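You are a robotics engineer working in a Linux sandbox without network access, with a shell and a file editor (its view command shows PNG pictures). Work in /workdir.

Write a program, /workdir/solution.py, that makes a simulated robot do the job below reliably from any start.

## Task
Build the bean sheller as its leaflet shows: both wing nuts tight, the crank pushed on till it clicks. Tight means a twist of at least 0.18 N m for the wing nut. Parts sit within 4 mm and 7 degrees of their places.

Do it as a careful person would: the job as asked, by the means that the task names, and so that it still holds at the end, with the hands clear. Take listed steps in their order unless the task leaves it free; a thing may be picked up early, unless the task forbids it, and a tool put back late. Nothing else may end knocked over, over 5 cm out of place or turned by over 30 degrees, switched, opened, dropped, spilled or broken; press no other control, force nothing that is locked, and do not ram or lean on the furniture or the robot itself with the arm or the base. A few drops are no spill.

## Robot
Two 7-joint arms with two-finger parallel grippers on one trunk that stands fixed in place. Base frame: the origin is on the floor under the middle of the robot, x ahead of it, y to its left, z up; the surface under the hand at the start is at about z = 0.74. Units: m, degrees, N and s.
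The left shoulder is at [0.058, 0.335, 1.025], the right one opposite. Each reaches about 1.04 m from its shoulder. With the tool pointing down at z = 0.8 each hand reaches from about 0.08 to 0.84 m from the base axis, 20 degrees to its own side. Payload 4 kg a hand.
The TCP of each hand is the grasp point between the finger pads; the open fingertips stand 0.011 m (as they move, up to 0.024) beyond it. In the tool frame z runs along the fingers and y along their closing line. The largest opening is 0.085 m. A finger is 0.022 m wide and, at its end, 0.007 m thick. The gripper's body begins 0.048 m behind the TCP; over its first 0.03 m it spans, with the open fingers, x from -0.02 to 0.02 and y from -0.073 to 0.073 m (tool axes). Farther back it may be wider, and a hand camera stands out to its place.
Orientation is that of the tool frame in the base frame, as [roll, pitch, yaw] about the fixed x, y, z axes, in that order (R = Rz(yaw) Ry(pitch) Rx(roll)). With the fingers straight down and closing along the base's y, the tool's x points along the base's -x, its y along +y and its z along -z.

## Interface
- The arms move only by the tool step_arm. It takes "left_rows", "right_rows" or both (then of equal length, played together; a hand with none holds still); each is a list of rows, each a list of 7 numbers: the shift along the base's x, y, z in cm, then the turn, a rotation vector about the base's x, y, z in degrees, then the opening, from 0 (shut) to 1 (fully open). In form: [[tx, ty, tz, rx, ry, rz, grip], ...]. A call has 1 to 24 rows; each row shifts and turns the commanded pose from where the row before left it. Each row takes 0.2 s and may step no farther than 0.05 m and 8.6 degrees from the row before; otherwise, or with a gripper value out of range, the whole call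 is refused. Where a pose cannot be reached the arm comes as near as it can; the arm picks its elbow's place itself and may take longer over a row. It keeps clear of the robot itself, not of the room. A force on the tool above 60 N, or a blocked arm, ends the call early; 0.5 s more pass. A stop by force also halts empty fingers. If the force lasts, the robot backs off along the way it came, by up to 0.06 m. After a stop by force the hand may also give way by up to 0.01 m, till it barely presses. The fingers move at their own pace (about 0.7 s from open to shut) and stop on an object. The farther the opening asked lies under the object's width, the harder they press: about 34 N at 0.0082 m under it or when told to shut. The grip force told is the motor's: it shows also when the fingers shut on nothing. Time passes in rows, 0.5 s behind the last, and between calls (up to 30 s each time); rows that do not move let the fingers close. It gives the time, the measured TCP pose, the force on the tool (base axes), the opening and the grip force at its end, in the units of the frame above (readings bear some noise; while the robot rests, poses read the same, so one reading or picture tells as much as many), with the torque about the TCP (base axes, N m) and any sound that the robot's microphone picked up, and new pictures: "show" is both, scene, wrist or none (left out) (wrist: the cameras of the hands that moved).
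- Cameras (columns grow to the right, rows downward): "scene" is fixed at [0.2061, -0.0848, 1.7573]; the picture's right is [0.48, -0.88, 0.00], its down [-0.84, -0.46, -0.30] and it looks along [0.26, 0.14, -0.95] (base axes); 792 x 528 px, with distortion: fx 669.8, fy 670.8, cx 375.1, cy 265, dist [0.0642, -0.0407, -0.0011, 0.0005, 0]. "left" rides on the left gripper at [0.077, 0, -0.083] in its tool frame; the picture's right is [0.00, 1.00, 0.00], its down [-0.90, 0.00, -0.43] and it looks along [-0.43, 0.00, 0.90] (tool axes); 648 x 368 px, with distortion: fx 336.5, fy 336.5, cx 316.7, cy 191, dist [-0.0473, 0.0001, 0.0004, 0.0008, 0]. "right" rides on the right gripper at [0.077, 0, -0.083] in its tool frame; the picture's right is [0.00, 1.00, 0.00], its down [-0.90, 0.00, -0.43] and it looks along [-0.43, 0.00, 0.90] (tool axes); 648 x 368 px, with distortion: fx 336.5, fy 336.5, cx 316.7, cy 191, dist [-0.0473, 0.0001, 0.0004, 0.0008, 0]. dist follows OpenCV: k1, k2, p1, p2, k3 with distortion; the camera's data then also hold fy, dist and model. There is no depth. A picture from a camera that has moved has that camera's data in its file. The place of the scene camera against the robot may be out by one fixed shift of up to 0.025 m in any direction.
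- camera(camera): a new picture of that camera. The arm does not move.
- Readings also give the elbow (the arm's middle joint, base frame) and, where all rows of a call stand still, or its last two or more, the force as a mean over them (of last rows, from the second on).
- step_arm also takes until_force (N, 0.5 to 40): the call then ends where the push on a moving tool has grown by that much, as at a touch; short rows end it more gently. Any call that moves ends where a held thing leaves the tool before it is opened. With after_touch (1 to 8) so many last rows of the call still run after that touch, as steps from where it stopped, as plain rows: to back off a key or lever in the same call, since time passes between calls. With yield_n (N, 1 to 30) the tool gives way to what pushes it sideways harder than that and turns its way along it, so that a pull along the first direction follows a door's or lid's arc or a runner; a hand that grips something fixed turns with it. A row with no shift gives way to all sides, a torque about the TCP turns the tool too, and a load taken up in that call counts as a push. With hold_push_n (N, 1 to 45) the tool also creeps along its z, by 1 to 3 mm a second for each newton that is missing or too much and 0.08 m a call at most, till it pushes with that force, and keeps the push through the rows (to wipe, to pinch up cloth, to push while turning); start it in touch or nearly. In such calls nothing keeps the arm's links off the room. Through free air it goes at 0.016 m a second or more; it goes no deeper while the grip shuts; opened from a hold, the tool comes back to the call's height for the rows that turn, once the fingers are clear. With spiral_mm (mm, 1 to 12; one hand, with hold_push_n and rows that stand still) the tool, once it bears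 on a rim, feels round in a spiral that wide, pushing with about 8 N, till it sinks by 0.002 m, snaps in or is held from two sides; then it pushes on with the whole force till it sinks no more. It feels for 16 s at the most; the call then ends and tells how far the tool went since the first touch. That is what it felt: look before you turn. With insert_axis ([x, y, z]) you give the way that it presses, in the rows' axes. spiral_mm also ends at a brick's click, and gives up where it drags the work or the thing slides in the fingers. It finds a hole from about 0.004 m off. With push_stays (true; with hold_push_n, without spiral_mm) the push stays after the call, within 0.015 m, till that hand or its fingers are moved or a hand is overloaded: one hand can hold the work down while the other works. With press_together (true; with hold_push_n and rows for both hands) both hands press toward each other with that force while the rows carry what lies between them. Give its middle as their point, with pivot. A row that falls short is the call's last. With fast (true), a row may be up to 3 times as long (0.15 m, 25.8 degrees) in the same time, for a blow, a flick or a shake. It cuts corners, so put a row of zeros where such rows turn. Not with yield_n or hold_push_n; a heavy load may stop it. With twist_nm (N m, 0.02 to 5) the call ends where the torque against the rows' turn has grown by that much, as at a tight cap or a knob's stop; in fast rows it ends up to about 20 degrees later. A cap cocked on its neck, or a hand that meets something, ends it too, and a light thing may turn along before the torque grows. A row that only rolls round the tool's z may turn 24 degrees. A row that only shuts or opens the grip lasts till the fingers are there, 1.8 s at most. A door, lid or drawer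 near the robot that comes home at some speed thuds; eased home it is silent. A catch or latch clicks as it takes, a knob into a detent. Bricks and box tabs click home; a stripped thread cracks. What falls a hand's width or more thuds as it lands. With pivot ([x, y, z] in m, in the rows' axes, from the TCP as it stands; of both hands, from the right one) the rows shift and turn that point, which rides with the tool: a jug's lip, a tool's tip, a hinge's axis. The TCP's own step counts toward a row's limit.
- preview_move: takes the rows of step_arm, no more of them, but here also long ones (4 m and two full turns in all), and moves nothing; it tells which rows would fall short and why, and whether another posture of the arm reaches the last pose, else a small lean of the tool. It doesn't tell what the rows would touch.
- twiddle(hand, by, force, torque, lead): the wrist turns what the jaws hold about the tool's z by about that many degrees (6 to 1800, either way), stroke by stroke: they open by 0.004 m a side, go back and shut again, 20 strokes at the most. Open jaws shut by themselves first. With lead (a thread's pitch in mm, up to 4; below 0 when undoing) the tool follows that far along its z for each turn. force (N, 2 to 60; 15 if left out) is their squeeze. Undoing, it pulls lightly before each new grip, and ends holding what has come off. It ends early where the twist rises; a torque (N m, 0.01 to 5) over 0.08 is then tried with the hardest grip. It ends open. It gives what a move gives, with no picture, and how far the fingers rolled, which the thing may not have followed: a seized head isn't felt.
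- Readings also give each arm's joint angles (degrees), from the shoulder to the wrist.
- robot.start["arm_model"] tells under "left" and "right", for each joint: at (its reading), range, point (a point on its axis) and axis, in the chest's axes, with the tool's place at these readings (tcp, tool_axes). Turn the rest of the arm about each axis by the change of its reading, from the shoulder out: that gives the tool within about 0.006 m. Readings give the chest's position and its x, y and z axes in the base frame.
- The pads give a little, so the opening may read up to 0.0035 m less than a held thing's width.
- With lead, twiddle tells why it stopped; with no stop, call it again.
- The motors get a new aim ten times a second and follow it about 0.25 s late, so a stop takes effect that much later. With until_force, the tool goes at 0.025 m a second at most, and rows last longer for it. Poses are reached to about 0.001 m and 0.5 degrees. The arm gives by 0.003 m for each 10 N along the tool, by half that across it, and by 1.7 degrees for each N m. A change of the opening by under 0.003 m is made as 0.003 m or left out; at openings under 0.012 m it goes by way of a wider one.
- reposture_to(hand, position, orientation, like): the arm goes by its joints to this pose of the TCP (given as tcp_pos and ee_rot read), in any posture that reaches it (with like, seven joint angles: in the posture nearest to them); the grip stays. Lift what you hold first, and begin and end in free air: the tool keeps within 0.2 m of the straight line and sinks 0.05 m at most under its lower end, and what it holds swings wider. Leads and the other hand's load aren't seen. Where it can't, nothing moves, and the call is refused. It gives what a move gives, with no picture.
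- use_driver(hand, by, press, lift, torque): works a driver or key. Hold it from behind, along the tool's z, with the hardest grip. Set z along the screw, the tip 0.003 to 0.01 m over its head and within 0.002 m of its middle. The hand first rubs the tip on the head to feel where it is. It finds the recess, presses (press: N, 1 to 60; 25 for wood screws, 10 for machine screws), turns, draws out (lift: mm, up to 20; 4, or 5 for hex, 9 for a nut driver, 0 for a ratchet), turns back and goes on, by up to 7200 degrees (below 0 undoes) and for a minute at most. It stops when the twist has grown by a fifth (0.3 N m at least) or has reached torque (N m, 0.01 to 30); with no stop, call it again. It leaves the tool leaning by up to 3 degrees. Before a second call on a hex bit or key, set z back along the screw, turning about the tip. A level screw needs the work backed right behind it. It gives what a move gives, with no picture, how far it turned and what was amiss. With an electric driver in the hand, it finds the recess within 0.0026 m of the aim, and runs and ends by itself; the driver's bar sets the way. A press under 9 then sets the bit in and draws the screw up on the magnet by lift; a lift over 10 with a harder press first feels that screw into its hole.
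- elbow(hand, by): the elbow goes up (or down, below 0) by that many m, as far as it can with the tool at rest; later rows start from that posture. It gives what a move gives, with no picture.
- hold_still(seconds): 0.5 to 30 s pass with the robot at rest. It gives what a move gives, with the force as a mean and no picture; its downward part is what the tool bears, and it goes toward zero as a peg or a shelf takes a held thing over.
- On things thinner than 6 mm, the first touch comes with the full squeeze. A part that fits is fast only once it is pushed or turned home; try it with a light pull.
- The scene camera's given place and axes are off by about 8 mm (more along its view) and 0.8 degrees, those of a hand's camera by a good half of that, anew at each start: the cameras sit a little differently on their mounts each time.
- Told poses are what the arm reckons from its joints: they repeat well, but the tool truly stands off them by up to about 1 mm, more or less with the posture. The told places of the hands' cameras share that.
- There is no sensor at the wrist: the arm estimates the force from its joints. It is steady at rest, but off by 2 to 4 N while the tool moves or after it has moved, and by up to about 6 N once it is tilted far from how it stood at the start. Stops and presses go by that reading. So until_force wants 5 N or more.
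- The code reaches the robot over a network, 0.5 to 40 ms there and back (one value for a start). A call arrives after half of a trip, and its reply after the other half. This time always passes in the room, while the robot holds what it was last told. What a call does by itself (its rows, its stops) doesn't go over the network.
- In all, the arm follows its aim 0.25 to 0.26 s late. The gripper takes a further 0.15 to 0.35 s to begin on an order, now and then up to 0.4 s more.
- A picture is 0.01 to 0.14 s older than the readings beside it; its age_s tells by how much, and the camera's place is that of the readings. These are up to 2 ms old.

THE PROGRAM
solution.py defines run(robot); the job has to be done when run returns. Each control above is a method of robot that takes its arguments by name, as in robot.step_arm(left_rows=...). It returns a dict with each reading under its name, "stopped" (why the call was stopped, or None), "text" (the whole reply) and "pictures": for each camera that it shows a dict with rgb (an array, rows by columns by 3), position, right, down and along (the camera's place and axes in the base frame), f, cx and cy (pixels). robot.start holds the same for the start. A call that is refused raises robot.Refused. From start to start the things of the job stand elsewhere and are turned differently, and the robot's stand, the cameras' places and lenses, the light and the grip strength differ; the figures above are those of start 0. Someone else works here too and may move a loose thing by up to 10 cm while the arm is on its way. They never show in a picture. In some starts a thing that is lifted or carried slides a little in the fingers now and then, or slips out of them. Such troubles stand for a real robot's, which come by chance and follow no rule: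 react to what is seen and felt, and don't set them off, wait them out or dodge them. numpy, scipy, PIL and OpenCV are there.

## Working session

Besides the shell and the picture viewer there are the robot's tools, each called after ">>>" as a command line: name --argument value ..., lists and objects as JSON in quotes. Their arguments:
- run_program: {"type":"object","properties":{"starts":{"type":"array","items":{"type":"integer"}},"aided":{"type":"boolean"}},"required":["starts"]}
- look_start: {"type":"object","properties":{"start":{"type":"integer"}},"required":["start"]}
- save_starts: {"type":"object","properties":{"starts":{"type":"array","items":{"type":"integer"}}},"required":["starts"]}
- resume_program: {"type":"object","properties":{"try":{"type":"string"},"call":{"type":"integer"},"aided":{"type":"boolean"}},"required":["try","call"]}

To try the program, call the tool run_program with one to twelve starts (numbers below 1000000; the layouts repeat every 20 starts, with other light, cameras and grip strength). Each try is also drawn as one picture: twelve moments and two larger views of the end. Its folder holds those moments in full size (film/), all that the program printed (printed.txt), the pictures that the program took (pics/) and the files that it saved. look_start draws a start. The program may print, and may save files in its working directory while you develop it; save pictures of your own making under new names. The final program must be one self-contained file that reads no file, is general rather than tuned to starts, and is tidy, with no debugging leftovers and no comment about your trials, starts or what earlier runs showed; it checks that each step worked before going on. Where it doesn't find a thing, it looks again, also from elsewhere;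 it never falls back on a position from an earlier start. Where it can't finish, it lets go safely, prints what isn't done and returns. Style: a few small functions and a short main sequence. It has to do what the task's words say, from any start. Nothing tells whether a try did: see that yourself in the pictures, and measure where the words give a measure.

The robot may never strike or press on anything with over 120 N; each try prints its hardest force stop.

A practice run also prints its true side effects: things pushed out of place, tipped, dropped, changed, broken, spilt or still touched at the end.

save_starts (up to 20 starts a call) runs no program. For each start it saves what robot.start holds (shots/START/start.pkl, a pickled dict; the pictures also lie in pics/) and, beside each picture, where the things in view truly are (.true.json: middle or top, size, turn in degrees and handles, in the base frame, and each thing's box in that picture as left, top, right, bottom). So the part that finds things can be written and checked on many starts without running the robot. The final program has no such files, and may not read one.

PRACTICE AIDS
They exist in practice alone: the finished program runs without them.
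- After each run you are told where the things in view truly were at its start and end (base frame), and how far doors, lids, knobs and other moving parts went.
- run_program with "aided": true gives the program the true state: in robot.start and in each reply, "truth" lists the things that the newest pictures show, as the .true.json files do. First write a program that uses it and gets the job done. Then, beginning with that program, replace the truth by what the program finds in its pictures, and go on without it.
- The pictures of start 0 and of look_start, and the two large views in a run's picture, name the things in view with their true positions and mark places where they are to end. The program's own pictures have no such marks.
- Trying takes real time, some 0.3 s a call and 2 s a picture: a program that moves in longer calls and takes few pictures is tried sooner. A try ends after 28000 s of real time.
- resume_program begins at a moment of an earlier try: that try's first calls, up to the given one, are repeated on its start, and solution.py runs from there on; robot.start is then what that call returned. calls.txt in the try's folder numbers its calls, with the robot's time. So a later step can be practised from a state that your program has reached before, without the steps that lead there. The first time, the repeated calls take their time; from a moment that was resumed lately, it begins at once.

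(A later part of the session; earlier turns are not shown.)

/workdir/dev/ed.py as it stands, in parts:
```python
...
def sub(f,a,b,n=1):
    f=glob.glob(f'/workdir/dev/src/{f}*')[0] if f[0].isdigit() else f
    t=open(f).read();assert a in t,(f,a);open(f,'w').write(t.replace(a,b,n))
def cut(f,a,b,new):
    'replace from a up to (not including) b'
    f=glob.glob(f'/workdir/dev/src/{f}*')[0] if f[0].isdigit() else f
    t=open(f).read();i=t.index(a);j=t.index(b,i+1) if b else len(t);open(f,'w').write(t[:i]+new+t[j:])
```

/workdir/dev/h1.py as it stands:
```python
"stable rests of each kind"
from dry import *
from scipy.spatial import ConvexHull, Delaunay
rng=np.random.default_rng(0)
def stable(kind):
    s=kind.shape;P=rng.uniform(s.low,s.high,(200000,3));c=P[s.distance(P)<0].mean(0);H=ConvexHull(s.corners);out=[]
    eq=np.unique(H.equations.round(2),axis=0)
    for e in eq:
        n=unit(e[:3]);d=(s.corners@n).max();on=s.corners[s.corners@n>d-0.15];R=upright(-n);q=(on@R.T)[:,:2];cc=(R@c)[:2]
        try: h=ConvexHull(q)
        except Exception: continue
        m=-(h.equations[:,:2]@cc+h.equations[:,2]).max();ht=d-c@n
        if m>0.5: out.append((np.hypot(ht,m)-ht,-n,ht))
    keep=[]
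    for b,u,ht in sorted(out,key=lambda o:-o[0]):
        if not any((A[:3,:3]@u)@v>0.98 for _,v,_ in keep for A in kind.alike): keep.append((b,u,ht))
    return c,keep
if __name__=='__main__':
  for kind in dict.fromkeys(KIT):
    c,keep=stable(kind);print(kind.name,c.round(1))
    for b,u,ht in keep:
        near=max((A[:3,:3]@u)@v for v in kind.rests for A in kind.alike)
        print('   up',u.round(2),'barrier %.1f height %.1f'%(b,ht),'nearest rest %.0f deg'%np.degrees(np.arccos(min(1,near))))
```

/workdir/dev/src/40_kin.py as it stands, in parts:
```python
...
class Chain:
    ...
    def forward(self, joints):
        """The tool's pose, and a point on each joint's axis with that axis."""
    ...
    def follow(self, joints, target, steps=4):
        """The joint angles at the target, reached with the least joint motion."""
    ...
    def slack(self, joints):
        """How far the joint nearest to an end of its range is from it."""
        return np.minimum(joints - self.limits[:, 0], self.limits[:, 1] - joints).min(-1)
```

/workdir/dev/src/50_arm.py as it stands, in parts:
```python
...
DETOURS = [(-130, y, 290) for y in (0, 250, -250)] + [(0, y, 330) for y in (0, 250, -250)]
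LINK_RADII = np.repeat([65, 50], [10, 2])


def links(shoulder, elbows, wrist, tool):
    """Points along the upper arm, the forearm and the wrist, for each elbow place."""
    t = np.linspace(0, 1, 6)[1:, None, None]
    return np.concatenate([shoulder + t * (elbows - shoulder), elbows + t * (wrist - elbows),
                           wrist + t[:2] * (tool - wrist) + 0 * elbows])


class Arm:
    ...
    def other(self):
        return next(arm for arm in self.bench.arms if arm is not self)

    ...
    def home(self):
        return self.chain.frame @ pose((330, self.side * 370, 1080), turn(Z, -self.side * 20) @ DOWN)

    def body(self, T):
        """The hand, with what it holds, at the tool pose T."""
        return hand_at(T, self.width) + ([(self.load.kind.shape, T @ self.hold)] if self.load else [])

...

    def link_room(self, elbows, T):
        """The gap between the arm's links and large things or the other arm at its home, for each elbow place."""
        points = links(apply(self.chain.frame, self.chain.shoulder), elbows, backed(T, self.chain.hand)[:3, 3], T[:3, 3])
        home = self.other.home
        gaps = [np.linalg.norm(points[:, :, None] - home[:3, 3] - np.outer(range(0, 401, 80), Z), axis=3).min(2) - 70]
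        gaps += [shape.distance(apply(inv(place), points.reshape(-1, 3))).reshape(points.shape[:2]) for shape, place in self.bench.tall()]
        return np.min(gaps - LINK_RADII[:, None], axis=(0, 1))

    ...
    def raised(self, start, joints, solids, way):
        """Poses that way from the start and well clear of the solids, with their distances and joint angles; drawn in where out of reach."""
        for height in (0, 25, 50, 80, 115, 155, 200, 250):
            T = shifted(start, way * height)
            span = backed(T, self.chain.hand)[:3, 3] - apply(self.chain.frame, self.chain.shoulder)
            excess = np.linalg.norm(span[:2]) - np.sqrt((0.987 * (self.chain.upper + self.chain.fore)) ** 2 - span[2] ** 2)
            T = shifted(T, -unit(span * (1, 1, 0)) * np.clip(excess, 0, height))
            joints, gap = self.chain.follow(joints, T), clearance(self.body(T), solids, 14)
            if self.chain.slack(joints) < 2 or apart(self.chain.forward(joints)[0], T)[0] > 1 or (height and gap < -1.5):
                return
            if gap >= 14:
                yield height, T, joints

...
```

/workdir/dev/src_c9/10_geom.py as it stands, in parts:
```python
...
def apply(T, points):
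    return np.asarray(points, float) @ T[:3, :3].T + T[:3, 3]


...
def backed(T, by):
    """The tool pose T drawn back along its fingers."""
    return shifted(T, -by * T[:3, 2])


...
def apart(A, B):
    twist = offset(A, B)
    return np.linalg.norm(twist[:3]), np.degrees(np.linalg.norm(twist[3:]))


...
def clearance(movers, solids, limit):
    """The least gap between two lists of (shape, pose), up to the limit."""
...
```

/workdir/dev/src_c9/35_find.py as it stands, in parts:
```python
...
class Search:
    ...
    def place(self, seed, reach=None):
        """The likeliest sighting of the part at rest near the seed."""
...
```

```bash
cd /workdir/dev; cat src/10_geom.py src/20_models.py src/40_kin.py; cat w8.py; cat ed.py; cat build.py
```

```text
"""Builds the bean sheller. Lengths are in mm, angles in degrees, poses are 4 x 4 matrices in the bench's frame."""
import itertools
import re
from collections import Counter, namedtuple
from contextlib import suppress
from functools import cache, cached_property

import cv2
import numpy as np
from scipy.spatial.transform import Rotation

X, Y, Z = np.eye(3)


# ---------------------------------------------------------------- poses and solids

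def unit(v):
    return v / np.maximum(np.linalg.norm(v, axis=-1, keepdims=True), 1e-12)


def turn(axis, degrees):
    return cv2.Rodrigues(unit(np.asarray(axis, float)) * np.radians(degrees))[0]


def rotvec(R):
    return Rotation.from_matrix(R).as_rotvec()


def pose(p=(0, 0, 0), R=np.eye(3)):
    T = np.eye(4)
    T[:3, :3], T[:3, 3] = R, p
    return T


def inv(T):
    return pose(-T[:3, :3].T @ T[:3, 3], T[:3, :3].T)


def apply(T, points):
    return np.asarray(points, float) @ T[:3, :3].T + T[:3, 3]


def shifted(T, by):
    return pose(T[:3, 3] + by, T[:3, :3])


def backed(T, by):
    """The tool pose T drawn back along its fingers."""
    return shifted(T, -by * T[:3, 2])


def twisted(T, twist):
    """T shifted by twist[:3] and turned about its own origin by the rotation vector twist[3:]."""
    return pose(T[:3, 3] + twist[:3], cv2.Rodrigues(np.asarray(twist[3:], float))[0] @ T[:3, :3])


def offset(A, B):
    """The twist that takes pose A to pose B."""
    return np.r_[B[:3, 3] - A[:3, 3], rotvec(B[:3, :3] @ A[:3, :3].T)]


def apart(A, B):
    twist = offset(A, B)
    return np.linalg.norm(twist[:3]), np.degrees(np.linalg.norm(twist[3:]))


class Prism:
    """A convex outline drawn out along one of the axes 0, 1, 2; the outline uses the two other axes in their order."""

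    def __init__(self, outline, axis, low, high):
        outline = np.array(outline, float)
        self.n = n = len(outline)
        self.corners = np.concatenate([np.insert(outline, axis, level, axis=1) for level in (low, high)])
        along = np.eye(3)[axis]
        sides = unit(np.cross(np.roll(self.corners[:n], -1, 0) - self.corners[:n], along))
        sides *= np.sign(np.sum(sides * (self.corners[:n] - self.corners.mean(0)), 1))[:, None]
        self.normals = np.r_[sides, [-along, along]]
        self.levels = (self.corners @ self.normals.T).max(0)

    def edges(self):
        """Each edge's ends, the normals of its two faces, and whether it only stands for a smooth surface."""
        n, c, m = self.n, self.corners, self.normals
        for i in range(n):
            j = (i + 1) % n
            yield c[i], c[j], m[i], m[n], False
            yield c[n + i], c[n + j], m[i], m[n + 1], False
            yield c[i], c[n + i], m[i - 1 if i else n - 1], m[i], m[i - 1 if i else n - 1] @ m[i] > 0.9


def box(x0, x1, y0, y1, z0, z1):
    (x0, x1), (y0, y1), (z0, z1) = sorted((x0, x1)), sorted((y0, y1)), sorted((z0, z1))
    return Prism([(x0, y0), (x1, y0), (x1, y1), (x0, y1)], 2, z0, z1)


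def circle(radius, centre=(0, 0), n=20):
    angles = np.arange(n) * 2 * np.pi / n
    return np.c_[np.cos(angles), np.sin(angles)] * radius * 1.006 + centre


def rod(radius, axis, low, high, centre=(0, 0)):
    return Prism(circle(radius, centre), axis, min(low, high), max(low, high))


def fence(x, y, wall, z0, z1, at=(0, 0)):
    """Four walls round an opening of half sizes x and y."""
    u, v = at
    return [piece for s in (-1, 1) for piece in (box(u + s * x, u + s * (x + wall), v - y - wall, v + y + wall, z0, z1),
                                                  box(u - x, u + x, v + s * y, v + s * (y + wall), z0, z1))]


def hole(radius, axis, level, facing, centre=(0, 0)):
    """The rim of a bore in a face, as edges that are only drawn."""
    rim = np.insert(circle(radius, centre), axis, level, axis=1)
    return [(a, b, np.eye(3)[axis] * facing, np.eye(3)[axis] * facing, False) for a, b in zip(rim, np.roll(rim, -1, 0))]


class Shape:
    """A union of prisms, with points sampled along its true edges."""

    def __init__(self, pieces, marks=(), spacing=1.5):
        self.pieces, self.marks, self.spacing = pieces, marks, spacing
        self.normals = np.concatenate([p.normals for p in pieces]).astype(np.float32)
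        self.levels = np.concatenate([p.levels for p in pieces]).astype(np.float32)
        self.first = np.cumsum([0] + [len(p.levels) for p in pieces[:-1]])
        self.corners = np.concatenate([p.corners for p in pieces])
        self.starts = np.cumsum([len(p.corners) for p in pieces[:-1]], dtype=int)
        self.low, self.high = self.corners.min(0), self.corners.max(0)
        self.centre, self.half = (self.low + self.high) / 2, (self.high - self.low) / 2
        self.radius = np.linalg.norm(self.corners - self.centre, axis=1).max()

    def distance(self, points):
        """A lower bound of each point's distance from the surface; below 0 inside."""
        heights = self.normals @ points.T.astype(np.float32) - self.levels[:, None]
        return np.min([h.max(0) for h in np.split(heights, self.first[1:])], axis=0)

    def hides(self, points, eye):
        """Which points this shape hides from the eye."""
        points = points.astype(np.float32)
        slack = (self.levels - np.float32(0.12))[:, None] - self.normals @ points.T
        rate = self.normals @ (eye.astype(np.float32) - points).T
        t = slack / np.where(np.abs(rate) < 1e-6, np.float32(1e-6), rate)
        enter, leave = np.where(rate <= -1e-6, t, 0), np.where(rate <= -1e-6, 1, t)
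        pieces = zip(np.split(enter, self.first[1:]), np.split(leave, self.first[1:]))
        return np.any([a.max(0) < b.min(0) for a, b in pieces], axis=0)

    def _sampled(self, edges):
        rows = []
        for a, b, m1, m2, smooth in edges:
            count = max(1, round(np.linalg.norm(b - a) / self.spacing))
            rows += [np.r_[a + (b - a) * (i + 0.5) / count, unit(b - a), m1, m2, smooth] for i in range(count)]
        return np.array(rows).reshape(-1, 13)

    @cached_property
    def lines(self):
        """Rows of point, tangent, both face normals and a smoothness flag; seams and buried edges are left out."""
        rows = self._sampled(edge for piece in self.pieces for edge in piece.edges())
        u = rows[:, 6:9]
        v = np.cross(rows[:, 3:6], u)
        angles = np.radians(np.arange(22.5, 360, 45))
        inside = sum(self.distance(rows[:, :3] + 0.2 * (u * np.cos(a) + v * np.sin(a))) < 0 for a in angles)
        keep = np.where(rows[:, 12] > 0, inside <= 5, (inside != 4) & (inside < 8))
        return np.r_[rows[keep], self._sampled(self.marks)]

    @cached_property
    def probes(self):
        """Points along all edges, close enough together to notice a collision."""
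        ends = [(a, b) for piece in self.pieces for a, b, *_ in piece.edges()]
        return np.concatenate([np.linspace(a, b, 1 + int(np.linalg.norm(b - a) / (2.5 * self.spacing)), endpoint=False)
                               for a, b in ends] + [self.corners])

    def nearest(self, points, limit):
        """The least distance of the points from the shape, up to the limit."""
        points = points[np.all((points > self.low - limit) & (points < self.high + limit), axis=1)]
        return min(limit, self.distance(points).min()) if len(points) else limit


def bounds(solids):
    """The middles and the half sizes of upright boxes round a list of (shape, pose)."""
    poses, centres, halves = map(np.array, zip(*[(T, shape.centre, shape.half) for shape, T in solids]))
    return np.einsum("nij,nj->ni", poses[:, :3, :3], centres) + poses[:, :3, 3], np.einsum("nij,nj->ni", np.abs(poses[:, :3, :3]), halves)


def clearance(movers, solids, limit):
    """The least gap between two lists of (shape, pose), up to the limit."""
    (p, a), (q, b) = bounds(movers), bounds(solids)
    for i, j in np.argwhere(np.all(np.abs(p[:, None] - q) < a[:, None] + b + limit, axis=2)):
        (mover, Ta), (solid, Tb) = movers[i], solids[j]
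        if limit > 0:
            T = inv(Tb) @ Ta
            limit = solid.nearest(apply(T, mover.probes), limit)
        if limit > 0:
            limit = mover.nearest(apply(inv(T), solid.probes), limit)
    return limit


# ---------------------------------------------------------------- the bench, the hand and the parts
# The bench's frame has its origin on top of the sheller's base, midway between the side frames.

BOTH = (-1, 1)
FIRST_GUESS = (530, 0, 766)
TABLE, MAT = -26, -14
MAT_X, MAT_Y = (-214, 123), (-403, 432.5)
STUDS = [(20, 62), (-20, -62)]
STUD_TOP, THREAD_TOP, PLATE_TOP = 139.5, 132.5, 126


def rounded(u0, u1, v0, v1, radius):
    corners = [(u1 - radius, v1 - radius), (u0 + radius, v1 - radius), (u0 + radius, v0 + radius), (u1 - radius, v0 + radius)]
    return [(u + radius * np.cos(a), v + radius * np.sin(a))
            for k, (u, v) in enumerate(corners) for a in np.radians(90 * k + np.arange(11.25, 90, 22.5))]


BASE = Shape([Prism(rounded(-74.3, 101, MAT, 0, 2), 1, -82.7, 122.9), Prism(rounded(-83.9, 124.1, MAT, 0, 2), 0, -73.1, 99.8),
              *(rod(2.7, 2, 0, STUD_TOP, at) for at in STUDS), *(rod(2.5, 2, 0, 12.7, (-x, y)) for x, y in STUDS),
              *fence(22.7, 11, 3.8, 0, 11.7, (0, 103.8)), *fence(28, 46, 3.8, 0, 5.6, (66, 0)),
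              *fence(7.7, 7.7, 3.9, 0, 17.7, (-51.9, 0))], spacing=2.5)
BOARD = Shape([box(-254, 530, -700, 700, TABLE - 40, TABLE), box(*MAT_X, *MAT_Y, TABLE, MAT)], spacing=4)
STANDS = Shape([*(box(x + s * 4.7, x + s * 10.3, y - 4, y + 4, MAT, 8) for x in (-25, -95) for y in (233, 357) for s in BOTH),
                *(box(-200, -140, y - 4, y + 4, MAT, -6) for y in (255, 335)),
                *(box(x - 3, x + 3, y - 3, y + 3, MAT, -2) for x in (50, 90) for y in (190, 250)),
                *fence(22.7, 10.7, 4, MAT, -5, (70, 317)), *fence(7.6, 7.6, 4, MAT, 3, (70, 395))])
ROOM = Shape([box(-900, 600, -900, -700, -700, 1200), box(-900, 130, -700, -630, 390, 430),
              box(530, 700, -900, 900, -700, 1200), box(460, 530, -500, 900, 390, 430)], spacing=40)
SHEET = Shape([Prism([(0, 0), (1, 0), (140.5, 262), (139.5, 262)], 1, -210, 210), box(1, 185, -210, 210, 0, 1)], spacing=6)
EASEL = Shape([Prism([(0, 0), (9, 0), (148, 263), (139, 263)], 1, -210, 210), box(0, 185, -210, 210, -8, 1)], spacing=4)
PRINT = Shape(SHEET.pieces[:1])
HALO = Shape([box(-120, 120, -120, 120, -150, 0)], spacing=40)
SHELLER = Shape([box(-32, 32, -100, 116, 0, 146), box(-85, 101, -85, 125, MAT, 70)])
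UNSEEN = Shape([box(-250, 260, -480, 480, TABLE, STUD_TOP)], spacing=100)

DOWN = np.diag([-1.0, 1, -1])
WIDEST = 85
CAMERA = pose((77, 0, -83), turn(Y, -25.52) @ np.array([Y, -X, Z]).T)
HAND = Shape([Prism([(-25, -48), (25, -48), (43, -80), (43, -102), (-43, -102), (-43, -80)], 0, -20, 20), rod(39, 2, -215, -98),
              Prism([(87, -81), (98, -105), (75, -116), (63, -92)], 1, -13, 13), box(35, 70, -7, 7, -126, -102),
              box(-56, -31, -17, 17, -121, -82), box(35, 79, -47, 47, -170, -134)], spacing=2.5)


def tip_reach(opening):
    """How far the fingertips stand beyond the TCP."""
    return np.sqrt(57.15 ** 2 - (37.6 - (WIDEST - opening) / 2) ** 2) - 32.3


@cache
def pads(opening):
    tip = tip_reach(opening)
    outline = [(-10.85, tip - 37.2), (10.85, tip - 37.2), (10.85, tip - 3), (7.85, tip), (-7.85, tip), (-10.85, tip - 3)]
    return Shape([Prism(outline, 1, *sorted((s * opening / 2, s * (opening / 2 + 6.7)))) for s in BOTH], spacing=1)


OPEN_PADS = [Shape([pad], [(*(np.array([10.85, s * 43.95, z]) for z in (-26, 8)), X, X, False)], 1) for pad, s in zip(pads(WIDEST).pieces, BOTH)]


@cache
def fingers(opening):
    tip, y = tip_reach(opening), opening / 2
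    links = [(y + 1, tip - 38), (y + 14, tip - 38), (y + 33, tip - 45), (63 + y / 4, -68), (63 + y / 4, -92), (7, -82)]
    return Shape([*pads(opening).pieces, *(box(-7.5, 7.5, s * (y + 7), s * (y + 13.5), tip - 40, tip - 6) for s in BOTH),
                  *(Prism([(s * u, v) for u, v in links], 0, -18, 18) for s in BOTH)], spacing=1.2)


def bearing(height, groove_below, groove_above, *more):
    return Shape([box(-4.5, 4.5, -12, 12, groove_below, height - groove_above), *more,
                  *(box(s * 4.5, s * 10.1, -12, 12, 0, height) for s in BOTH),
                  *(box(s * 10.1, s * 13.9, t * 8.8, t * 12, 0, height) for s in BOTH for t in BOTH)], spacing=1.2)


def roller(shaft_end):
    return Shape([rod(15, 1, -32, 32), rod(4, 1, shaft_end, 102), rod(16.2, 1, 92, 100),
                  *(rod(6.8, 1, s * 45.5, s * 49) for s in BOTH)], spacing=2)


def bores(radius, height, centres):
    return [edge for at in centres for edge in hole(radius, 2, 0, -1, at) + hole(radius, 2, height, 1, at)]


def half_turns(*axes):
    turns = [pose()]
    for axis, centre in axes:
        turns += [pose(centre) @ pose(R=turn(axis, 180)) @ pose(-np.array(centre)) @ T for T in turns]
    return turns


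class Kind:
    """A sort of part.

    tint, tinted: its colour and the pieces that have it.   rests: which way may be up when it lies loose.
    grips: (point, closing axis, width, cost).   flips, round_about: the turns that leave it as it is.
    perch: how high above the mat its stand holds it.   fall: how far above its seat it may be let go.
    squashed: its shape between the fingers, if it is soft.
    """

    def __init__(self, name, shape, tint, rests, grips, flips=(pose(),), round_about=None, tinted=slice(None), perch=0, fall=0,
                 squashed=None):
        self.held = squashed or shape
        self.name, self.shape, self.tint, self.rests, self.grips = name, shape, tint, unit(np.array(rests, float)), grips
        self.flips, self.round_about, self.patch, self.perch, self.fall = flips, round_about, Shape(shape.pieces[tinted]), perch, fall
        rolls = [pose()] if round_about is None else [pose(R=turn(round_about, a)) for a in range(0, 360, 30)]
        self.alike = [flip @ roll for flip in flips for roll in rolls]

    def period(self, up):
        """The least turn about this direction that leaves the part as it is."""
        return 360 / sum(T[:3, :3] @ up @ up > 0.99 for T in self.alike)


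HALF_TURN = half_turns((Z, (0, 0, 0)))
FRAME = Kind("side frame",
             Shape([*(box(s * 11, s * 30, -8, 8, *z) for z in ((117, 118), (0, 117)) for s in BOTH), box(-11, 11, -8, 8, 0, 40)],
                   bores(3.6, 118, [(-20, 0), (20, 0)]), 2), "steel", [Z],
             [((0, 0, 100), X, 60, 0), ((0, 0, 60), X, 60, 2), ((0, 4, 75), X, 60, 3), ((20, 0, 90), Y, 16, 6), ((15, 0, 25), Y, 16, 6)],
             HALF_TURN, tinted=slice(2))
BRASS = Kind("brass bearing", bearing(16, 0, 4), "yellow", [Z, -Z, X, Y],
             [((0, 0, 10), Y, 24, 0), ((0, 0, 8), X, 28, 6), ((0, 0, 8), Z, 16, 6), ((0, 0, 16), Y, 24, 9), ((0, 0, 16), X, 28, 10),
              ((0, 0, 2), Y, 24, 6)], HALF_TURN, fall=36)
WHITE = Kind("white bearing", bearing(31, 4, 4), "white", [Z, X, Y],
             [((0, 0, 27), Y, 24, 0), ((0, 0, 18), Y, 24, 1), ((0, 0, 15.5), X, 28, 6), ((0, 0, 15.5), Z, 31, 6)],
             half_turns((Z, (0, 0, 0)), (X, (0, 0, 15.5))), fall=24)
BLACK = Kind("black bearing", bearing(13, 4, 0, rod(2.7, 2, 13, 24)), "black", [Z, X, Y, X - Z, 1.2 * Y - Z],
             [((0, 0, 11), Y, 24, 0), ((0, 0, 7), X, 28, 6), *(((0, 0, 24), turn(Z, a) @ X, 5.4, 9) for a in range(0, 180, 45))],
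             HALF_TURN, fall=15)
BUFFER = Kind("red buffer", Shape([rod(8.2, 2, 0, 16)], bores(3.5, 16, [(0, 0)]), 1.2), "red", [Z, X],
              [((0, 0, 16), X, 16, 0), ((0, 0, 8), X, 16, 1)], half_turns((X, (0, 0, 8))), Z, fall=6,
              squashed=Shape([Prism(circle(1) * (6.9, 7.9), 2, 0, 16)], bores(3.4, 16, [(0, 0)]), 1.2))
ROLLER_GRIPS = [((0, y, 0), X, width, cost) for y, width, cost in ((6, 30, 0), (20, 30, 3), (-15, 30, 4), (63, 8, 5), (-63, 8, 7))]
BLACK_ROLLER, WHITE_ROLLER = (Kind(f"{tint} roller", roller(end), tint, [Z], ROLLER_GRIPS, round_about=Y, tinted=slice(1), perch=4)
                              for tint, end in (("black", -78), ("white", -100)))
PAN = Kind("pod pan", Shape([box(-23.6, 23.6, -41.6, 41.6, 0, 1), *(box(s * 25.8, s * 27, -41, 41, 2, 26) for s in BOTH),
                             *(box(-23, 23, s * 43.8, s * 45, 2, 26) for s in BOTH)], spacing=2), "steel", [Z],
           [((0, 0, 14), X, 54, 0), ((25.5, 0, 14), X, 3, 1), ((0, 43.5, 14), Y, 3, 3)], HALF_TURN)
CHUTE = Kind("feed chute", Shape([box(-25, 33.5, -28, 28, 53, 55.5), box(-25, -22.5, -25.5, 25.5, 55.5, 62),
                                  *(box(-25, 33.5, s * 25.5, s * 28, 55.5, 69) for s in BOTH), box(-7, 7, -7, 7, 0, 53)], spacing=2),
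             "yellow", [Z, -Z, *(axis * s + 0.4 * Z for axis in (X, Y) for s in BOTH)],
             [((0, 0, 62), Y, 56, 0), ((-10, 0, 62), Y, 56, 1), *(((4.25, s * 24, 57), X, 58.5, 3) for s in BOTH),
              ((0, 0, 20), X, 14, 4), ((0, 0, 20), Y, 14, 4)], tinted=slice(4))
PLATE = Kind("top plate", Shape([box(-28, 28, -74, 74, 0, 8)], bores(3.75, 8, STUDS), 2), "green", [Z], [((0, 0, 6), X, 56, 0)], HALF_TURN,
             perch=9)
WING = [(6, 1), (16.8, 7.2), (17.6, 19.2), (11, 19.2), (6, 9.2)]
NUT = Kind("wing nut", Shape([rod(7.4, 2, 0, 9.6), *(Prism(np.multiply(WING, (s, 1)), 1, -1.6, 1.6) for s in BOTH)], bores(3.4, 9.6, [(0, 0)]), 1),
           "steel", [Y, Y - 0.3 * X, Y + 0.3 * X, Y - 0.6 * Z, Z],
           [((0, 0, 15), X, 35.3, 0), ((0, 0, 9.4), Z, 19, 8)], HALF_TURN, fall=3)
GUARD = Kind("gear guard", Shape([box(-21.7, 21.7, -9.8, 9.8, 0, 12), box(-21.7, 21.7, 6.7, 9.8, 12, 110.8),
                                  box(-21.7, 21.7, -15.8, 6.7, 108.7, 110.8),
                                  *(box(s * 19.6, s * 21.7, -15.8, 6.7, 40.3, 108.7) for s in BOTH)], spacing=2),
             "red", [Z, X, -X, Y, -Y], [((0, -2, 98), X, 44, 0), *(((s * 14, -3, 103), Y, 26, 6) for s in BOTH)])
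CRANK = Kind("crank", Shape([rod(9.7, 1, -21.8, 0), box(-54.5, 0, -21.6, -15.8, -6.3, 6.3), rod(9.9, 1, -58.5, -21.6, (-50, 0))],
                            hole(4.5, 1, 0, 1)), "green", [Z, -Z], [], tinted=slice(2))
KIT = [PLATE, GUARD, CHUTE, CRANK, WHITE_ROLLER, BLACK_ROLLER, PAN, FRAME, FRAME, BUFFER, BUFFER, BRASS, BRASS, BLACK, BLACK, WHITE, WHITE, NUT, NUT]
LOOKS = {kind: [kind] for kind in KIT} | {FRAME: [FRAME, Kind("fallen frame", FRAME.shape, "steel", [Y, X], [], HALF_TURN)]}
LEAFLET = Kind("leaflet", SHEET, "steel", [Z], [])


# ---------------------------------------------------------------- arm kinematics

SWINGS = np.arange(-84, 85, 6)


def spin(axis, angles):
    """Rotation matrices about the axis 1 (y) or 2 (z) for an array of angles in radians."""
    i, j = (2, 0) if axis == 1 else (0, 1)
    R = np.zeros(np.shape(angles) + (3, 3))
    R[..., axis, axis], R[..., i, i], R[..., j, j] = 1, np.cos(angles), np.cos(angles)
    R[..., j, i], R[..., i, j] = np.sin(angles), -np.sin(angles)
    return R


class Chain:
    """An arm with a ball shoulder, an elbow and a ball wrist, taken from the robot's own description.

    frame is the pose of the robot's base on the bench, as this arm reckons it.
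    """

    def __init__(self, model, chest):
        T, points, axes = pose(np.array(chest) * 1000), [], []
        for angle, point, axis in zip(model["at"], np.array(model["point"]) * 1000, model["axis"]):
            points.append(apply(T, point))
            axes.append(T[:3, :3] @ axis)
            T = T @ pose(point - turn(axis, -angle) @ point, turn(axis, -angle))
        self.points, self.axes = np.array(points), np.round(axes)
        self.home = T @ pose(np.array(model["tcp"]) * 1000, Rotation.from_matrix(np.array(model["tool_axes"]).T).as_matrix())
        self.limits, self.signs = np.array(model["range"]), self.axes.sum(1)
        self.shoulder = np.r_[points[0][:2], points[1][2]]
        self.upper, self.fore, self.hand = np.diff([points[1][2], points[3][2], points[5][2], self.home[2, 3]])
        self.frame = pose(-np.array(FIRST_GUESS))

    def forward(self, joints):
        """The tool's pose, and a point on each joint's axis with that axis."""
        T, points, axes = self.frame, [], []
        for angle, point, axis in zip(joints, self.points, self.axes):
            points.append(apply(T, point))
            axes.append(T[:3, :3] @ axis)
            R = turn(axis, angle)
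            T = T @ pose(point - R @ point, R)
        return T @ self.home, np.array(points), np.array(axes)

    def follow(self, joints, target, steps=4):
        """The joint angles at the target, reached with the least joint motion."""
        for k in range(steps + 2):
            T, points, axes = self.forward(joints)
            J = np.r_[np.cross(axes, T[:3, 3] - points).T / 1000, axes.T]
            twist = offset(T, target) * np.repeat([0.001, 1], 3) / max(1, steps - k)
            joints = joints + np.degrees(J.T @ np.linalg.solve(J @ J.T + 1e-5 * np.eye(6), twist))
        return joints

    def stages(self, start, end):
        """Postures on the way from start to end, so close that the tool goes nearly straight from one to the next."""
        path = np.array([self.forward(joints)[0][:3, 3] for joints in np.linspace(start, end, 5)])
        if np.linalg.norm(path - np.linspace(path[0], path[-1], 5), axis=1).max() < 45:
            return [end]
        return self.stages(start, (start + end) / 2) + self.stages((start + end) / 2, end)

    def postures(self, T):
        """Rough joint angles that bring the tool to T, four for each elbow swing, and the elbow's places; None out of reach."""
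        T = inv(self.frame) @ T
        span = T[:3, 3] - self.hand * T[:3, 2] - self.shoulder
        length = np.linalg.norm(span)
        along = (length ** 2 + self.upper ** 2 - self.fore ** 2) / (2 * length)
        if abs(along) >= self.upper:
            return None
        side = unit(np.cross(Z, span))
        swing = np.radians(SWINGS)[:, None]
        upper = unit(span) * along + np.sqrt(self.upper ** 2 - along ** 2) * (np.cos(swing) * np.cross(unit(span), side) + np.sin(swing) * side)

        def aim(v):
            return np.arctan2(v[:, 1], v[:, 0]), np.arccos(np.clip(unit(v)[:, 2], -1, 1))

        a1, a2 = aim(upper)
        R = spin(2, a1) @ spin(1, a2)
        a3, a4 = aim(np.einsum("nji,nj->ni", R, span - upper))
        R = (R @ spin(2, a3) @ spin(1, a4)).transpose(0, 2, 1) @ T[:3, :3] @ self.home[:3, :3].T
        a5, a6 = aim(R[:, :, 2])
        q = np.degrees([a1, a2, a3, a4, a5, a6, np.arctan2(R[:, 2, 1], -R[:, 2, 0])]).T
        q = np.r_[q, q * (1, -1, 1, 1, 1, 1, 1) + (180, 0, 180, 0, 0, 0, 0)]
        q = np.r_[q, q * (1, 1, 1, 1, 1, -1, 1) + (0, 0, 0, 0, 180, 0, 180)]
        return (q * self.signs + 180) % 360 - 180, apply(self.frame, self.shoulder + upper)

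    def slack(self, joints):
        """How far the joint nearest to an end of its range is from it."""
        return np.minimum(joints - self.limits[:, 0], self.limits[:, 1] - joints).min(-1)
from off import *
np.set_printoptions(suppress=True,linewidth=200)
def P(v): return pose(v[:3],cv2.Rodrigues(np.radians(v[3:]))[0])
def case(state,side,s,e):
    b,S=bench_at(state);a=b.arms[side];R=b.robot;s,e=P(s),P(e)
    c,j=a.reach([backed(s,HOVER),s,shifted(s,Z*40)]);R.q[a.name]=a.chain.follow(j,shifted(s,Z*25));b.reading=R.up(a.name);R.w=35;a.grip(30)
    top=shifted(e,Z*35);c2,j=a.reach([top,e]);w=a.route(top,j);print(a.name,round(c,1),round(c2,1),'other',a.other.joints.round())
    q=a.chain.follow(a.joints,w[0]);F=inv(a.chain.frame)
    for k,end in enumerate([q]+[x for st,en in zip([q]+w[1],w[1]) for x in a.chain.stages(st,en)]):
        T,p,_=a.chain.forward(end);print('   ',k,end.round(),'tcp',apply(F,T[:3,3]).round(),'wrist',apply(F,backed(T,a.chain.hand)[:3,3]).round(),'elbow',apply(F,p[3]).round(),'room',round(a.link_room(p[3:4],T)[0]))
s74='030_start74/state_0959.pkl';s77='030_start77/state_1108.pkl'
case(s74,1,[-174.17,3.94,9.93,19.83,133.8,-8.21],[-176.07,4.93,10.84,158.63,-23.79,66.04])
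case(s74,1,[-174.33,3.61,9.93,159.02,-23.18,65.87],[-175.85,94.87,10.89,20.06,133.71,-8.32])
case(s74,0,[-174.51,3.62,9.93,19.46,133.85,-8.06],[-174.5,82.31,10.92,-152.56,-37.95,-63.12])
case(s74,0,[-173.64,3.36,9.93,18.3,133.98,-7.58],[-155.2,16.07,10.85,83.56,-112.15,34.77])
case(s74,0,[-174.74,4.2,9.93,19.96,133.79,-8.27],[-176.22,4.93,10.85,158.72,-23.59,66.05])
case(s77,0,[-139.58,-135.65,9.93,-164.01,-8.5,-67.94],[-173.71,-7.3,10.97,-32.94,131.91,13.56])
print('ok cases')
case(s74,1,[-149.92,-103.83,9.93,-51.85,-126.64,-21.48],[-175.7,4.76,10.91,19.82,133.83,-8.21])
case(s77,0,[-163.69,73.79,9.93,-83.66,112.3,34.65],[-155.27,15.95,10.85,83.66,-112.09,34.81])
import glob
def sub(f,a,b,n=1):
    f=glob.glob(f'/workdir/dev/src/{f}*')[0] if f[0].isdigit() else f
    t=open(f).read();assert a in t,(f,a);open(f,'w').write(t.replace(a,b,n))
def cut(f,a,b,new):
    'replace from a up to (not including) b'
    f=glob.glob(f'/workdir/dev/src/{f}*')[0] if f[0].isdigit() else f
    t=open(f).read();i=t.index(a);j=t.index(b,i+1) if b else len(t);open(f,'w').write(t[:i]+new+t[j:])
import sys,glob,re
t=''.join(open(f).read() for f in sorted(glob.glob('/workdir/dev/src/*.py')))
if sys.argv[1]=='final': t=''.join(l for l in t.splitlines(True) if not l.rstrip().endswith('# dev'))
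else: t+=open('/workdir/dev/harness.py').read()+open(f'/workdir/dev/{sys.argv[1]}').read()
compile(t,'s','exec');open('/workdir/solution.py','w').write(t);print(len(t.splitlines()),'lines')
```

```bash
cd /workdir/dev; cp -r src src_c10; python3 - <<'E'
from ed import *
cut('50','    def link_room(self, elbows, T):','        gaps += [shape.distance','''    def link_room(self, elbows, T):
        """The gap between the arm's links and the camera's mast, the other arm at its home or large things, for each elbow place."""
        points = links(apply(self.chain.frame, self.chain.shoulder), elbows, backed(T, self.chain.hand)[:3, 3], T[:3, 3])
        feet = [self.other.home[:3, 3], *apply(self.chain.frame, [self.other.chain.shoulder, MAST])]
        gaps = [np.linalg.norm(points - foot - np.clip(points[..., 2:] - foot[2], 0, height) * Z, axis=2) - radius
                for foot, height, radius in zip(feet, (400, 400, 900), (70, 60, 55))]
''')
sub('50','LINK_RADII = np.repeat([65, 50], [10, 2])\n','LINK_RADII = np.repeat([65, 50], [10, 2])\nMAST = (-45, 0, 850)\n')
sub('50','''            joints, gap = self.chain.follow(joints, T), clearance(self.body(T), solids, 14)
            if self.chain.slack(joints) < 2 or apart(self.chain.forward(joints)[0], T)[0] > 1 or (height and gap < -1.5):
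                return
''','''            joints, gap = self.chain.follow(joints, T), clearance(self.body(T), solids, 14)
            reached, points, _ = self.chain.forward(joints)
            if self.chain.slack(joints) < 2 or apart(reached, T)[0] > 1 or (height and (gap < -1.5 or self.link_room(points[3:4], T)[0] < -25)):
                return
''')
E
python3 build.py e11.py; cat dry.py; cat off.py; cat harness.py; cat e11.py; OMP_NUM_THREADS=1 timeout 300 python3 w8.py
```

```text
2072 lines
from tools import *
import sys
src('10','20','30','35','40','50','60','70',g=globals())
def note(*a): pass
def show(T): return np.r_[T[:3,3],np.degrees(rotvec(T[:3,:3]))].round(1)
class Fake:
    class Refused(Exception): pass
    def __init__(s,n):
        s.start=pickle.load(open(f'/workdir/shots/{n}/start.pkl','rb'));s.r=dict(s.start);s.c={};s.q={};s.t=0
        for a in ('left','right'):
            s.c[a]=Chain(s.start['arm_model'][a],s.start['chest position']);s.c[a].frame=pose();s.q[a]=np.array(s.start[a+'_joint angles']);s.up(a)
    def up(s,a):
        T=s.c[a].forward(s.q[a])[0];s.r=dict(s.r)
        s.r.update({a+'_tcp_pos':T[:3,3]/1000,a+'_ee_rot':Rotation.from_matrix(T[:3,:3]).as_euler('xyz',degrees=True),a+'_joint angles':s.q[a],'stopped':None,'text':''});return s.r
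    def step_arm(s,**k):
        a='left' if 'left_rows' in k else 'right';rows=np.array(k[a+'_rows']);T=s.c[a].forward(s.q[a])[0]
        for r in rows:
            T=twisted(T,np.r_[r[:3]*10,np.radians(r[3:6])]);s.q[a]=s.c[a].follow(s.q[a],T,1)
            if s.c[a].slack(s.q[a])<0: print('   LIMIT',a,s.q[a])
        s.t+=0.2*len(rows)+.5
        s.r[a+'_gripper_width']=max(rows[-1,6]*0.085,getattr(s,'w',0)/1000);return s.up(a)
    def reposture_to(s,hand,position,like,orientation):
        q=s.c[hand].follow(np.array(like),pose(np.array(position)*1000,Rotation.from_euler('xyz',orientation,degrees=True).as_matrix()))
        s.m=np.maximum(getattr(s,'m',0),np.abs(q));s.k=getattr(s,'k',0)+1;s.t+=np.abs(q-s.q[hand]).max()/20+.5;s.q[hand]=q;return s.up(hand)
ONLY=[x for x in os.environ.get("ONLY","").split(",") if x]
RUNS=sorted(glob.glob('/workdir/runs/00[789]_*'))
def one(i):
    run=RUNS[i];n=int(run.split('start')[1])%20;out=[];t00=time.time()
    R=Fake(n);b=Bench(R);b.reading=R.r
    cal=pickle.load(open('cal.pkl','rb'))
    for a in b.arms: a.chain.frame=inv(cal[run,a.name][0])
    b.leaflet=pickle.load(open('leaf.pkl','rb'))[run];K={k.name:k for k in KIT}
    b.parts=[Part(K[f[0]],levelled(K[f[0]],f[1])) for f in pickle.load(open(f'found_{run[-7:]}.pkl','rb'))]
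    for a in b.arms: a.park()
    tl=lambda T:int(round(np.degrees(np.arccos(np.clip(-T[2,2],-1,1)))))
    for seat in seats():
        if ONLY and seat.kind.name not in ONLY:
            p=b.loose(seat.kind)[0];p.T,p.seat=seat.T,seat;continue
        for k in range(7):
            t0=time.time()
            try: m=next_move(b,seat,b.loose(seat.kind))
            except Snag as e:
                out.append(f'  FAIL {e}');p=b.loose(seat.kind)[0];p.T,p.seat=seat.T,seat;break
            a=m.arm;err=''
            if not m.end:
                try:
                    a.grip(m.start.opening);a.travel(backed(m.start.tool,HOVER),m.start.reach(a)[1]);a.move(m.start.tool)
                    R.w=m.start.width;a.grip(0);a.load,a.hold=m.part,inv(m.start.tool)@m.start.part;a.move(shifted(a.tool,Z*25));m.part.moved=True
                    kind=m.part.kind;goals=[(c,T@A) for c,T in spot_goals(b,a.load,kind.rests) for A in kind.alike]+[(c+3,T) for c,T in spot_goals(b,a.load,[a.carried[2,:3]])]
                    e=best_site(a,sites(kind,goals,inv(a.hold),a.width,b.solids(),LIFT,.5),np.inf)[1];top=shifted(e.tool,Z*35);a.travel(top,a.reach([top,e.tool])[1]);a.move(e.tool);m.part.T=e.part
                except (Snag,TypeError) as x: err='SNAG '+str(x)
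                a.load=None;R.w=0;a.grip(m.start.opening);a.move(backed(a.tool,HOVER));H=inv(m.start.part)@m.start.tool
                out.append(f"  ROUGH {m.part.kind.name} {a.name[0]} cost {m.cost:.1f} room {m.start.room} w {m.start.width:.1f} lean {tl(m.start.tool)} z {m.start.tool[:3,2].round(2)} tip {backed(H,-tip_reach(m.start.width))[:3,3].round()} to {m.part.centre.round()} up {m.part.T[2,:3].round(1)} {time.time()-t0:.1f}s {err}");continue
            try:
                a.grip(m.start.opening);a.travel(backed(m.start.tool,HOVER),m.start.reach(a)[1]);a.move(m.start.tool)
                R.w=m.start.width;a.grip(0);a.load,a.hold=m.part,inv(m.start.tool)@m.start.part;a.move(shifted(a.tool,Z*25))
                G=seat.T@inv(seat.T)@m.end.tool
                top=shifted(m.end.tool,(seat.way[0]+seat.out*20-Z*seat.height(m.end.part)) if m.seat else Z*30)
                j=a.reach([top,m.end.tool])[1];a.travel(top,m.end.reach(a)[1] if j is None else j);a.move(m.end.tool)
            except Snag as e: err='SNAG '+str(e)
            a.load=None;R.w=0;m.part.T,m.part.seat=m.end.part,m.seat
            if m.seat: m.part.T=shifted(m.end.part,-Z*(seat.height(m.end.part)+6.5*(seat.kind is NUT)))
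            a.grip(m.end.opening)
            if not err: a.move(backed(a.tool,HOVER))
            H=inv(m.start.part)@m.start.tool
            out.append(f"  {seat.kind.name:14s}{a.name[0]} cost {m.cost:4.1f} ({m.start.room[0]:.1f} {m.end.room[0]:.1f}) w {m.start.width} open {m.start.opening} {m.end.opening} lean {tl(m.start.tool)} {tl(m.end.tool)} tip {backed(H,-tip_reach(m.start.width))[:3,3].round()} "+(f"fall {seat.height(m.end.part):.0f}" if m.seat else f"spot {m.end.part[:2,3].round()}")+f" {time.time()-t0:.1f}s {err}")
            if m.seat: break
            if k==6: out.append('  FAIL loop');m.part.T,m.part.seat=seat.T,seat
    return '\n'.join([f'{run[-7:]} sim {R.t:.0f} cpu {time.time()-t00:.0f} swings {R.k} max {R.m.round()}']+out)
if __name__=='__main__':
    from multiprocessing import Pool
    cv2.setNumThreads(1)
    with Pool(2) as p:
        for t in p.imap(one,[int(a) for a in sys.argv[1:]]): print(t,flush=True)
"offline bench from a saved state"
from dry import *
def bench_at(f):
    st=pickle.load(open(f if f[0]=='/' else '/workdir/runs/'+f,'rb'));n=int(f.split('start')[1].split('/')[0])%20
    R=Fake(n);b=Bench(R);b.reading=R.r;S=seats();K={k.name:k for k in KIT};b.leaflet=st['leaf']
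    for name,T,i in st['parts']:
        p=Part(K[name],T);b.parts.append(p)
        if i: p.seat=S[i-1];S[i-1].part=p
    for a,(fr,m,o,l,h) in zip(b.arms,st['arms']): a.chain.frame,a.mount=fr,m
    for a in b.arms: a.park()
    return b,S
def tell(m):
    tl=lambda T:int(round(np.degrees(np.arccos(np.clip(-T[2,2],-1,1)))))
    H=inv(m.start.part)@m.start.tool
    return f"{m.arm.name[0]} cost {m.cost:4.1f} room ({m.start.room[0]:.1f} {m.end.room[0]:.1f}) w {m.start.width} open {m.start.opening} {m.end.opening} lean {tl(m.start.tool)} {tl(m.end.tool)} tip {backed(H,-tip_reach(m.start.width))[:3,3].round()} end part {show(m.end.part)} tool z {m.end.tool[:3,2].round(2)} x {m.end.tool[:3,0].round(2)} seat {bool(m.seat)}"


# ================= dev harness
import pickle, time, json, os, sys, glob, traceback
np.set_printoptions(precision=2,suppress=True,linewidth=200)
SPY=None
def show(T): return np.r_[T[:3,3],np.degrees(rotvec(T[:3,:3]))].round(2)
def note(*a):
    with open('log.txt','a') as f:
        print(f'[{SPY.n} {SPY.t:.0f}s]',*[round(float(x),2) if isinstance(x,(float,np.floating)) else x for x in a],file=f)
def wrong(part,T,tool=None):
    L=SPY.truth
    if T is None: return ''
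    if isinstance(L,dict): L=L.get('things') or [t for l in L.values() for t in l]
    L=[t for t in L or [] if part.kind.name in t['name']]
    if not L: return ''
    o=inv(SPY.bench.arms[0].chain.frame)[:3,3];o=np.array([round((o[0]-3)/50)*50+3,round((o[1]-40)/50)*50+40,766])
    c=apply(T,part.kind.shape.centre);t=min(L,key=lambda t:np.linalg.norm(np.array(t['centre'])*1000-o-c));e=np.array(t['centre'])*1000-o-c
    return f"TRUE {(e if tool is None else e@tool[:3,:3]).round(1)} tilt {t.get('tilt')} vs {np.degrees(np.arccos(min(1,abs(T[2,2])))):.0f}"
class Spy:
    def __init__(s,robot):
        global SPY
        s._r=robot;s.n=0;s.start=robot.start;s.Refused=robot.Refused;s.t=robot.start['time_s'];s.bench=None;s.truth=None;SPY=s
    def __getattr__(s,k):
        f=getattr(s._r,k)
        def g(**kw):
            s.n+=1
            r=f(**kw);s.t=r.get('time_s',s.t)
            if k=='camera': s.truth=r.get('truth')
            h=kw.get('hand') or kw.get('camera') or ('left' if 'left_rows' in kw else 'right')
            ls=[l for l in r['text'].split('\n') if not l.startswith(('left_','right_','time_s','chest','truth'))]
            with open('texts.txt','a') as o: print(s.n,k,h,{a:b for a,b in kw.items() if 'rows' not in a and a not in('hand','camera','like','position','orientation','insert_axis')},'|',' / '.join(ls)[:500],*[r.get(f'{h}_{x}') for x in('tcp_pos','ft_force','wrist_torque','gripper_width','grip_force')],file=o)
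            if k=='camera' and s.bench:
                a=next(a for a in s.bench.arms if a.name==kw['camera'])
                with open('shots.pkl','ab') as o: pickle.dump(dict(n=s.n,arm=a.name,tool=a.tool,mount=a.mount.copy(),width=a.width,load=a.load and a.load.kind.name,hold=a.hold,truth=s.truth,leaf=s.bench.leaflet,seated=[bool(p.seat) for p in s.bench.parts if p is not a.load],parts=[(p.kind.name,p.T) for p in s.bench.parts if p is not a.load]),o)
            return r
        return g
def save(b,S,tag):
    st=dict(t=SPY.t,n=SPY.n,tag=tag,pos=[b.reading['left_tcp_pos'],b.reading['right_tcp_pos']],leaf=b.leaflet,
        arms=[(a.chain.frame,a.mount,a.opening,a.load and b.parts.index(a.load),a.hold) for a in b.arms],
        parts=[(p.kind.name,p.T,p.seat and S.index(p.seat)+1) for p in b.parts],model={k:SPY.start[k] for k in ('arm_model','chest position')})
    pickle.dump(st,open(f'state_{SPY.n:04d}.pkl','wb'));note('== saved',tag)
def restore(robot,S):
    for f in sorted(glob.glob('/workdir/runs/*/state_*.pkl'))[::-1]:
        st=pickle.load(open(f,'rb'))
        if abs(st['t']-robot.start['time_s'])<1 and np.allclose(st['pos'],[robot.start['left_tcp_pos'],robot.start['right_tcp_pos']],atol=1e-3): break
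    else: raise Exception('no state')
    robot.start=dict(robot.start,**st['model']);robot.n=st['n'];b=Bench(robot);K={k.name:k for k in KIT};b.leaflet=st['leaf']
    for name,T,i in st['parts']:
        p=Part(K[name],T);b.parts.append(p)
        if i: p.seat=S[i-1];S[i-1].part=p
    for a,(fr,m,o,l,h) in zip(b.arms,st['arms']):
        a.chain.frame,a.mount,a.opening,a.hold=fr,m,o,h;a.load=None if l is None else b.parts[l]
    note('restored',f);return b
def begin(robot):
    robot=Spy(robot);S=seats()
    if robot.t>0: b=robot.bench=restore(robot,S)
    else:
        b=robot.bench=Bench(robot);b.survey();b.arms[0].grip(b.arms[0].opening);save(b,S,'survey')
    return b,S
def run(robot):
    b,S=begin(robot)
    try:
        for i,seat in enumerate(S):
            if seat.part and not (seat.kind is NUT and seat.part.T[2,3]>129): continue
            fill(b,seat);b.arms[0].grip(b.arms[0].opening);save(b,S,f'{i} {seat.kind.name}')
        print('DONE')
    except Snag as e: print('snag',e);note('FATAL',e)
    stand_clear(b)
    print('cpu',time.process_time(),'sim',SPY.t,'calls',SPY.n)Traceback (most recent call last):
  File "/workdir/dev/w8.py", line 12, in <module>
    case(s74,1,[-174.17,3.94,9.93,19.83,133.8,-8.21],[-176.07,4.93,10.84,158.63,-23.79,66.04])
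    ~~~~^^^^^^^^^^^^^^^^^^^^^^^^^^^^^^^^^^^^^^^^^^^^^^^^^^^^^^^^^^^^^^^^^^^^^^^^^^^^^^^^^^^^^^
  File "/workdir/dev/w8.py", line 6, in case
    c,j=a.reach([backed(s,HOVER),s,shifted(s,Z*40)]);R.q[a.name]=a.chain.follow(j,shifted(s,Z*25));b.reading=R.up(a.name);R.w=35;a.grip(30)
                                                                 ~~~~~~~~~~~~~~^^^^^^^^^^^^^^^^^^^
  File "/workdir/dev/src/40_kin.py", line 49, in follow
    T, points, axes = self.forward(joints)
                      ~~~~~~~~~~~~^^^^^^^^
  File "/workdir/dev/src/40_kin.py", line 39, in forward
    for angle, point, axis in zip(joints, self.points, self.axes):
                              ~~~^^^^^^^^^^^^^^^^^^^^^^^^^^^^^^^^
TypeError: 'NoneType' object is not iterable
```

```bash
cd /workdir/dev; export OMP_NUM_THREADS=1; cat k9.py; (python3 dry.py $(seq 0 19) > dry11.txt 2>&1; echo done >> dry11.txt) & sleep 570; grep -c sim dry11.txt; grep -E "SNAG|FAIL|LIMIT|Error|ROUGH" dry11.txt
```

```text
"planner test: a part dropped near its place, in each rest"
from n5 import *
from h1 import stable
import sys
K={k.name:k for k in KIT}
tl=lambda T:int(round(np.degrees(np.arccos(np.clip(-T[2,2],-1,1)))))
def drop(b,p,up,rng,spread_=70):
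    kind=p.kind;others=[(BASE,pose()),(STANDS,pose()),(EASEL,b.leaflet),*b.things(p)]
    for _ in range(300):
        at=p.centre+np.r_[rng.uniform(-spread_,spread_,2),0];R=turn(Z,rng.uniform(0,360))@upright(up)
        T=resting(kind,R,at,0);C=apply(T,kind.shape.corners);low=C[C[:,2]<1.5];d=mat_depth(low).min(1);dd=mat_depth(C).min(1)
        if (d>0).all(): T=shifted(T,Z*MAT)
        elif (dd<0).all(): T=shifted(T,Z*TABLE)
        else: continue
        if apply(T,kind.shape.corners)[:,0].min()>-250 and clearance([(kind.shape,T)],others,3)>=2: return T
def solve(b,R,seat,p):
    out=[]
    for k in range(7):
        t0=time.time()
        try: m=next_move(b,seat,[p])
        except Snag as e: return False,out+['NOWAY']
        a=m.arm;err=''
        if not m.end:
            m.part.moved=True;kind=m.part.kind;a.load,a.hold=m.part,inv(m.start.tool)@m.start.part;R.w=m.start.width;a.grip(0)
            goals=[(c,T@A) for c,T in spot_goals(b,a.load,kind.rests) for A in kind.alike]+[(c+3,T) for c,T in spot_goals(b,a.load,[m.start.part[2,:3]])]
            e=best_site(a,sites(kind,goals,inv(a.hold),a.width,b.solids(),LIFT,.5),np.inf);a.load=None;R.w=0;a.grip(85)
            if e: m.part.T=e[1].part
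            out.append(f"ROUGH {kind.name} {m.cost:.0f} up {m.part.T[2,:3].round(1)}{'' if e else ' NOROOM'}");continue
        try:
            a.grip(m.start.opening);a.travel(backed(m.start.tool,HOVER),m.start.reach(a)[1]);a.move(m.start.tool)
            R.w=m.start.width;a.grip(0);a.load,a.hold=m.part,inv(m.start.tool)@m.start.part;a.move(shifted(a.tool,Z*25))
            top=shifted(m.end.tool,(seat.way[0]+seat.out*20-Z*seat.height(m.end.part)) if m.seat else Z*35)
            j=a.reach([top,m.end.tool])[1];a.travel(top,m.end.reach(a)[1] if j is None else j);a.move(m.end.tool)
        except Snag as e: err=' SNAG '+str(e);a.snags.append((m.end if a.load else m.start).tool)
        a.load=None;R.w=0;a.grip(m.end.opening)
        if not err: a.move(backed(a.tool,HOVER));m.part.T=m.end.part
        out.append(f"{a.name[0]} c{m.cost:.0f} w{m.start.width} {tl(m.start.tool)}>{tl(m.end.tool)} {'SEAT' if m.seat else m.end.part[2,:3].round(1)} {time.time()-t0:.0f}s{err}")
        if m.seat and not err: return True,out
    return False,out
def case(args):
    name,up,seed=args;rng=np.random.default_rng(seed);kind=K[name];b,R=mk(int(rng.integers(20)))
    k=next(i for i,s in enumerate(seats()) if s.kind is kind);S=upto(b,k);p=b.loose(kind)[0]
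    if (T:=drop(b,p,unit(np.array(up,float)),rng)) is None: return f'{name} {up} no place'
    p.T=levelled(kind,T);c=p.centre.round();ok,out=solve(b,R,S[k],p)
    return f"{'ok  ' if ok else 'FAIL'} {name} {np.round(up,1)} #{seed} at {c} yaw {np.degrees(np.arctan2(*T[1::-1,int(abs(up[0])>.9)])):.0f}: "+' | '.join(out)
if __name__=='__main__':
    from multiprocessing import Pool
    cv2.setNumThreads(1);n=int(sys.argv[1]);names=[k for k in K if any(a in k for a in sys.argv[2:])] or list(K);jobs=[]
    extra={'side frame':[Y,X],'feed chute':[-Z],'pod pan':[-Z]}
    for name in names:
        ups=list(K[name].rests)+[u for u in extra.get(name,[]) if not any(u@v>.99 for v in K[name].rests)]
        jobs+=[(name,tuple(u),1000*j+s) for j,u in enumerate(ups) for s in range(n)]
    with Pool(2) as p:
        for t in p.imap(case,jobs): print(t,flush=True)
14
  ROUGH white bearing r cost 1.3 room (np.float32(0.21475029), np.float64(44.12688113118028)) w 28.1 lean 0 z [-0.  0. -1.] tip [-0. -8.  1.] to [-160.   60.   -2.] up [-0.  1. -0.] 31.7s 
  ROUGH gear guard l cost 2.5 room (0, np.float64(43.95156048173686)) w 28.0 lean 20 z [ 0.3  -0.17 -0.94] tip [-6. -1. 42.] to [-160.    0.    8.] up [-1.  0.  0.] 31.6s 
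  ROUGH wing nut r cost 2.7 room (np.float32(0.95617485), np.float64(47.32276852735686)) w 31.3 lean 0 z [ 0. -0. -1.] tip [-10.   1.   4.] to [-160.    0.   -4.] up [0.5 0.8 0.4] 8.5s 
  ROUGH gear guard l cost 5.8 room (0, np.float64(31.094556916391184)) w 15.1 lean 20 z [-0.   -0.34 -0.94] tip [-20.   3.   4.] to [-160.    0.   -1.] up [ 0. -1.  0.] 29.8s 
```

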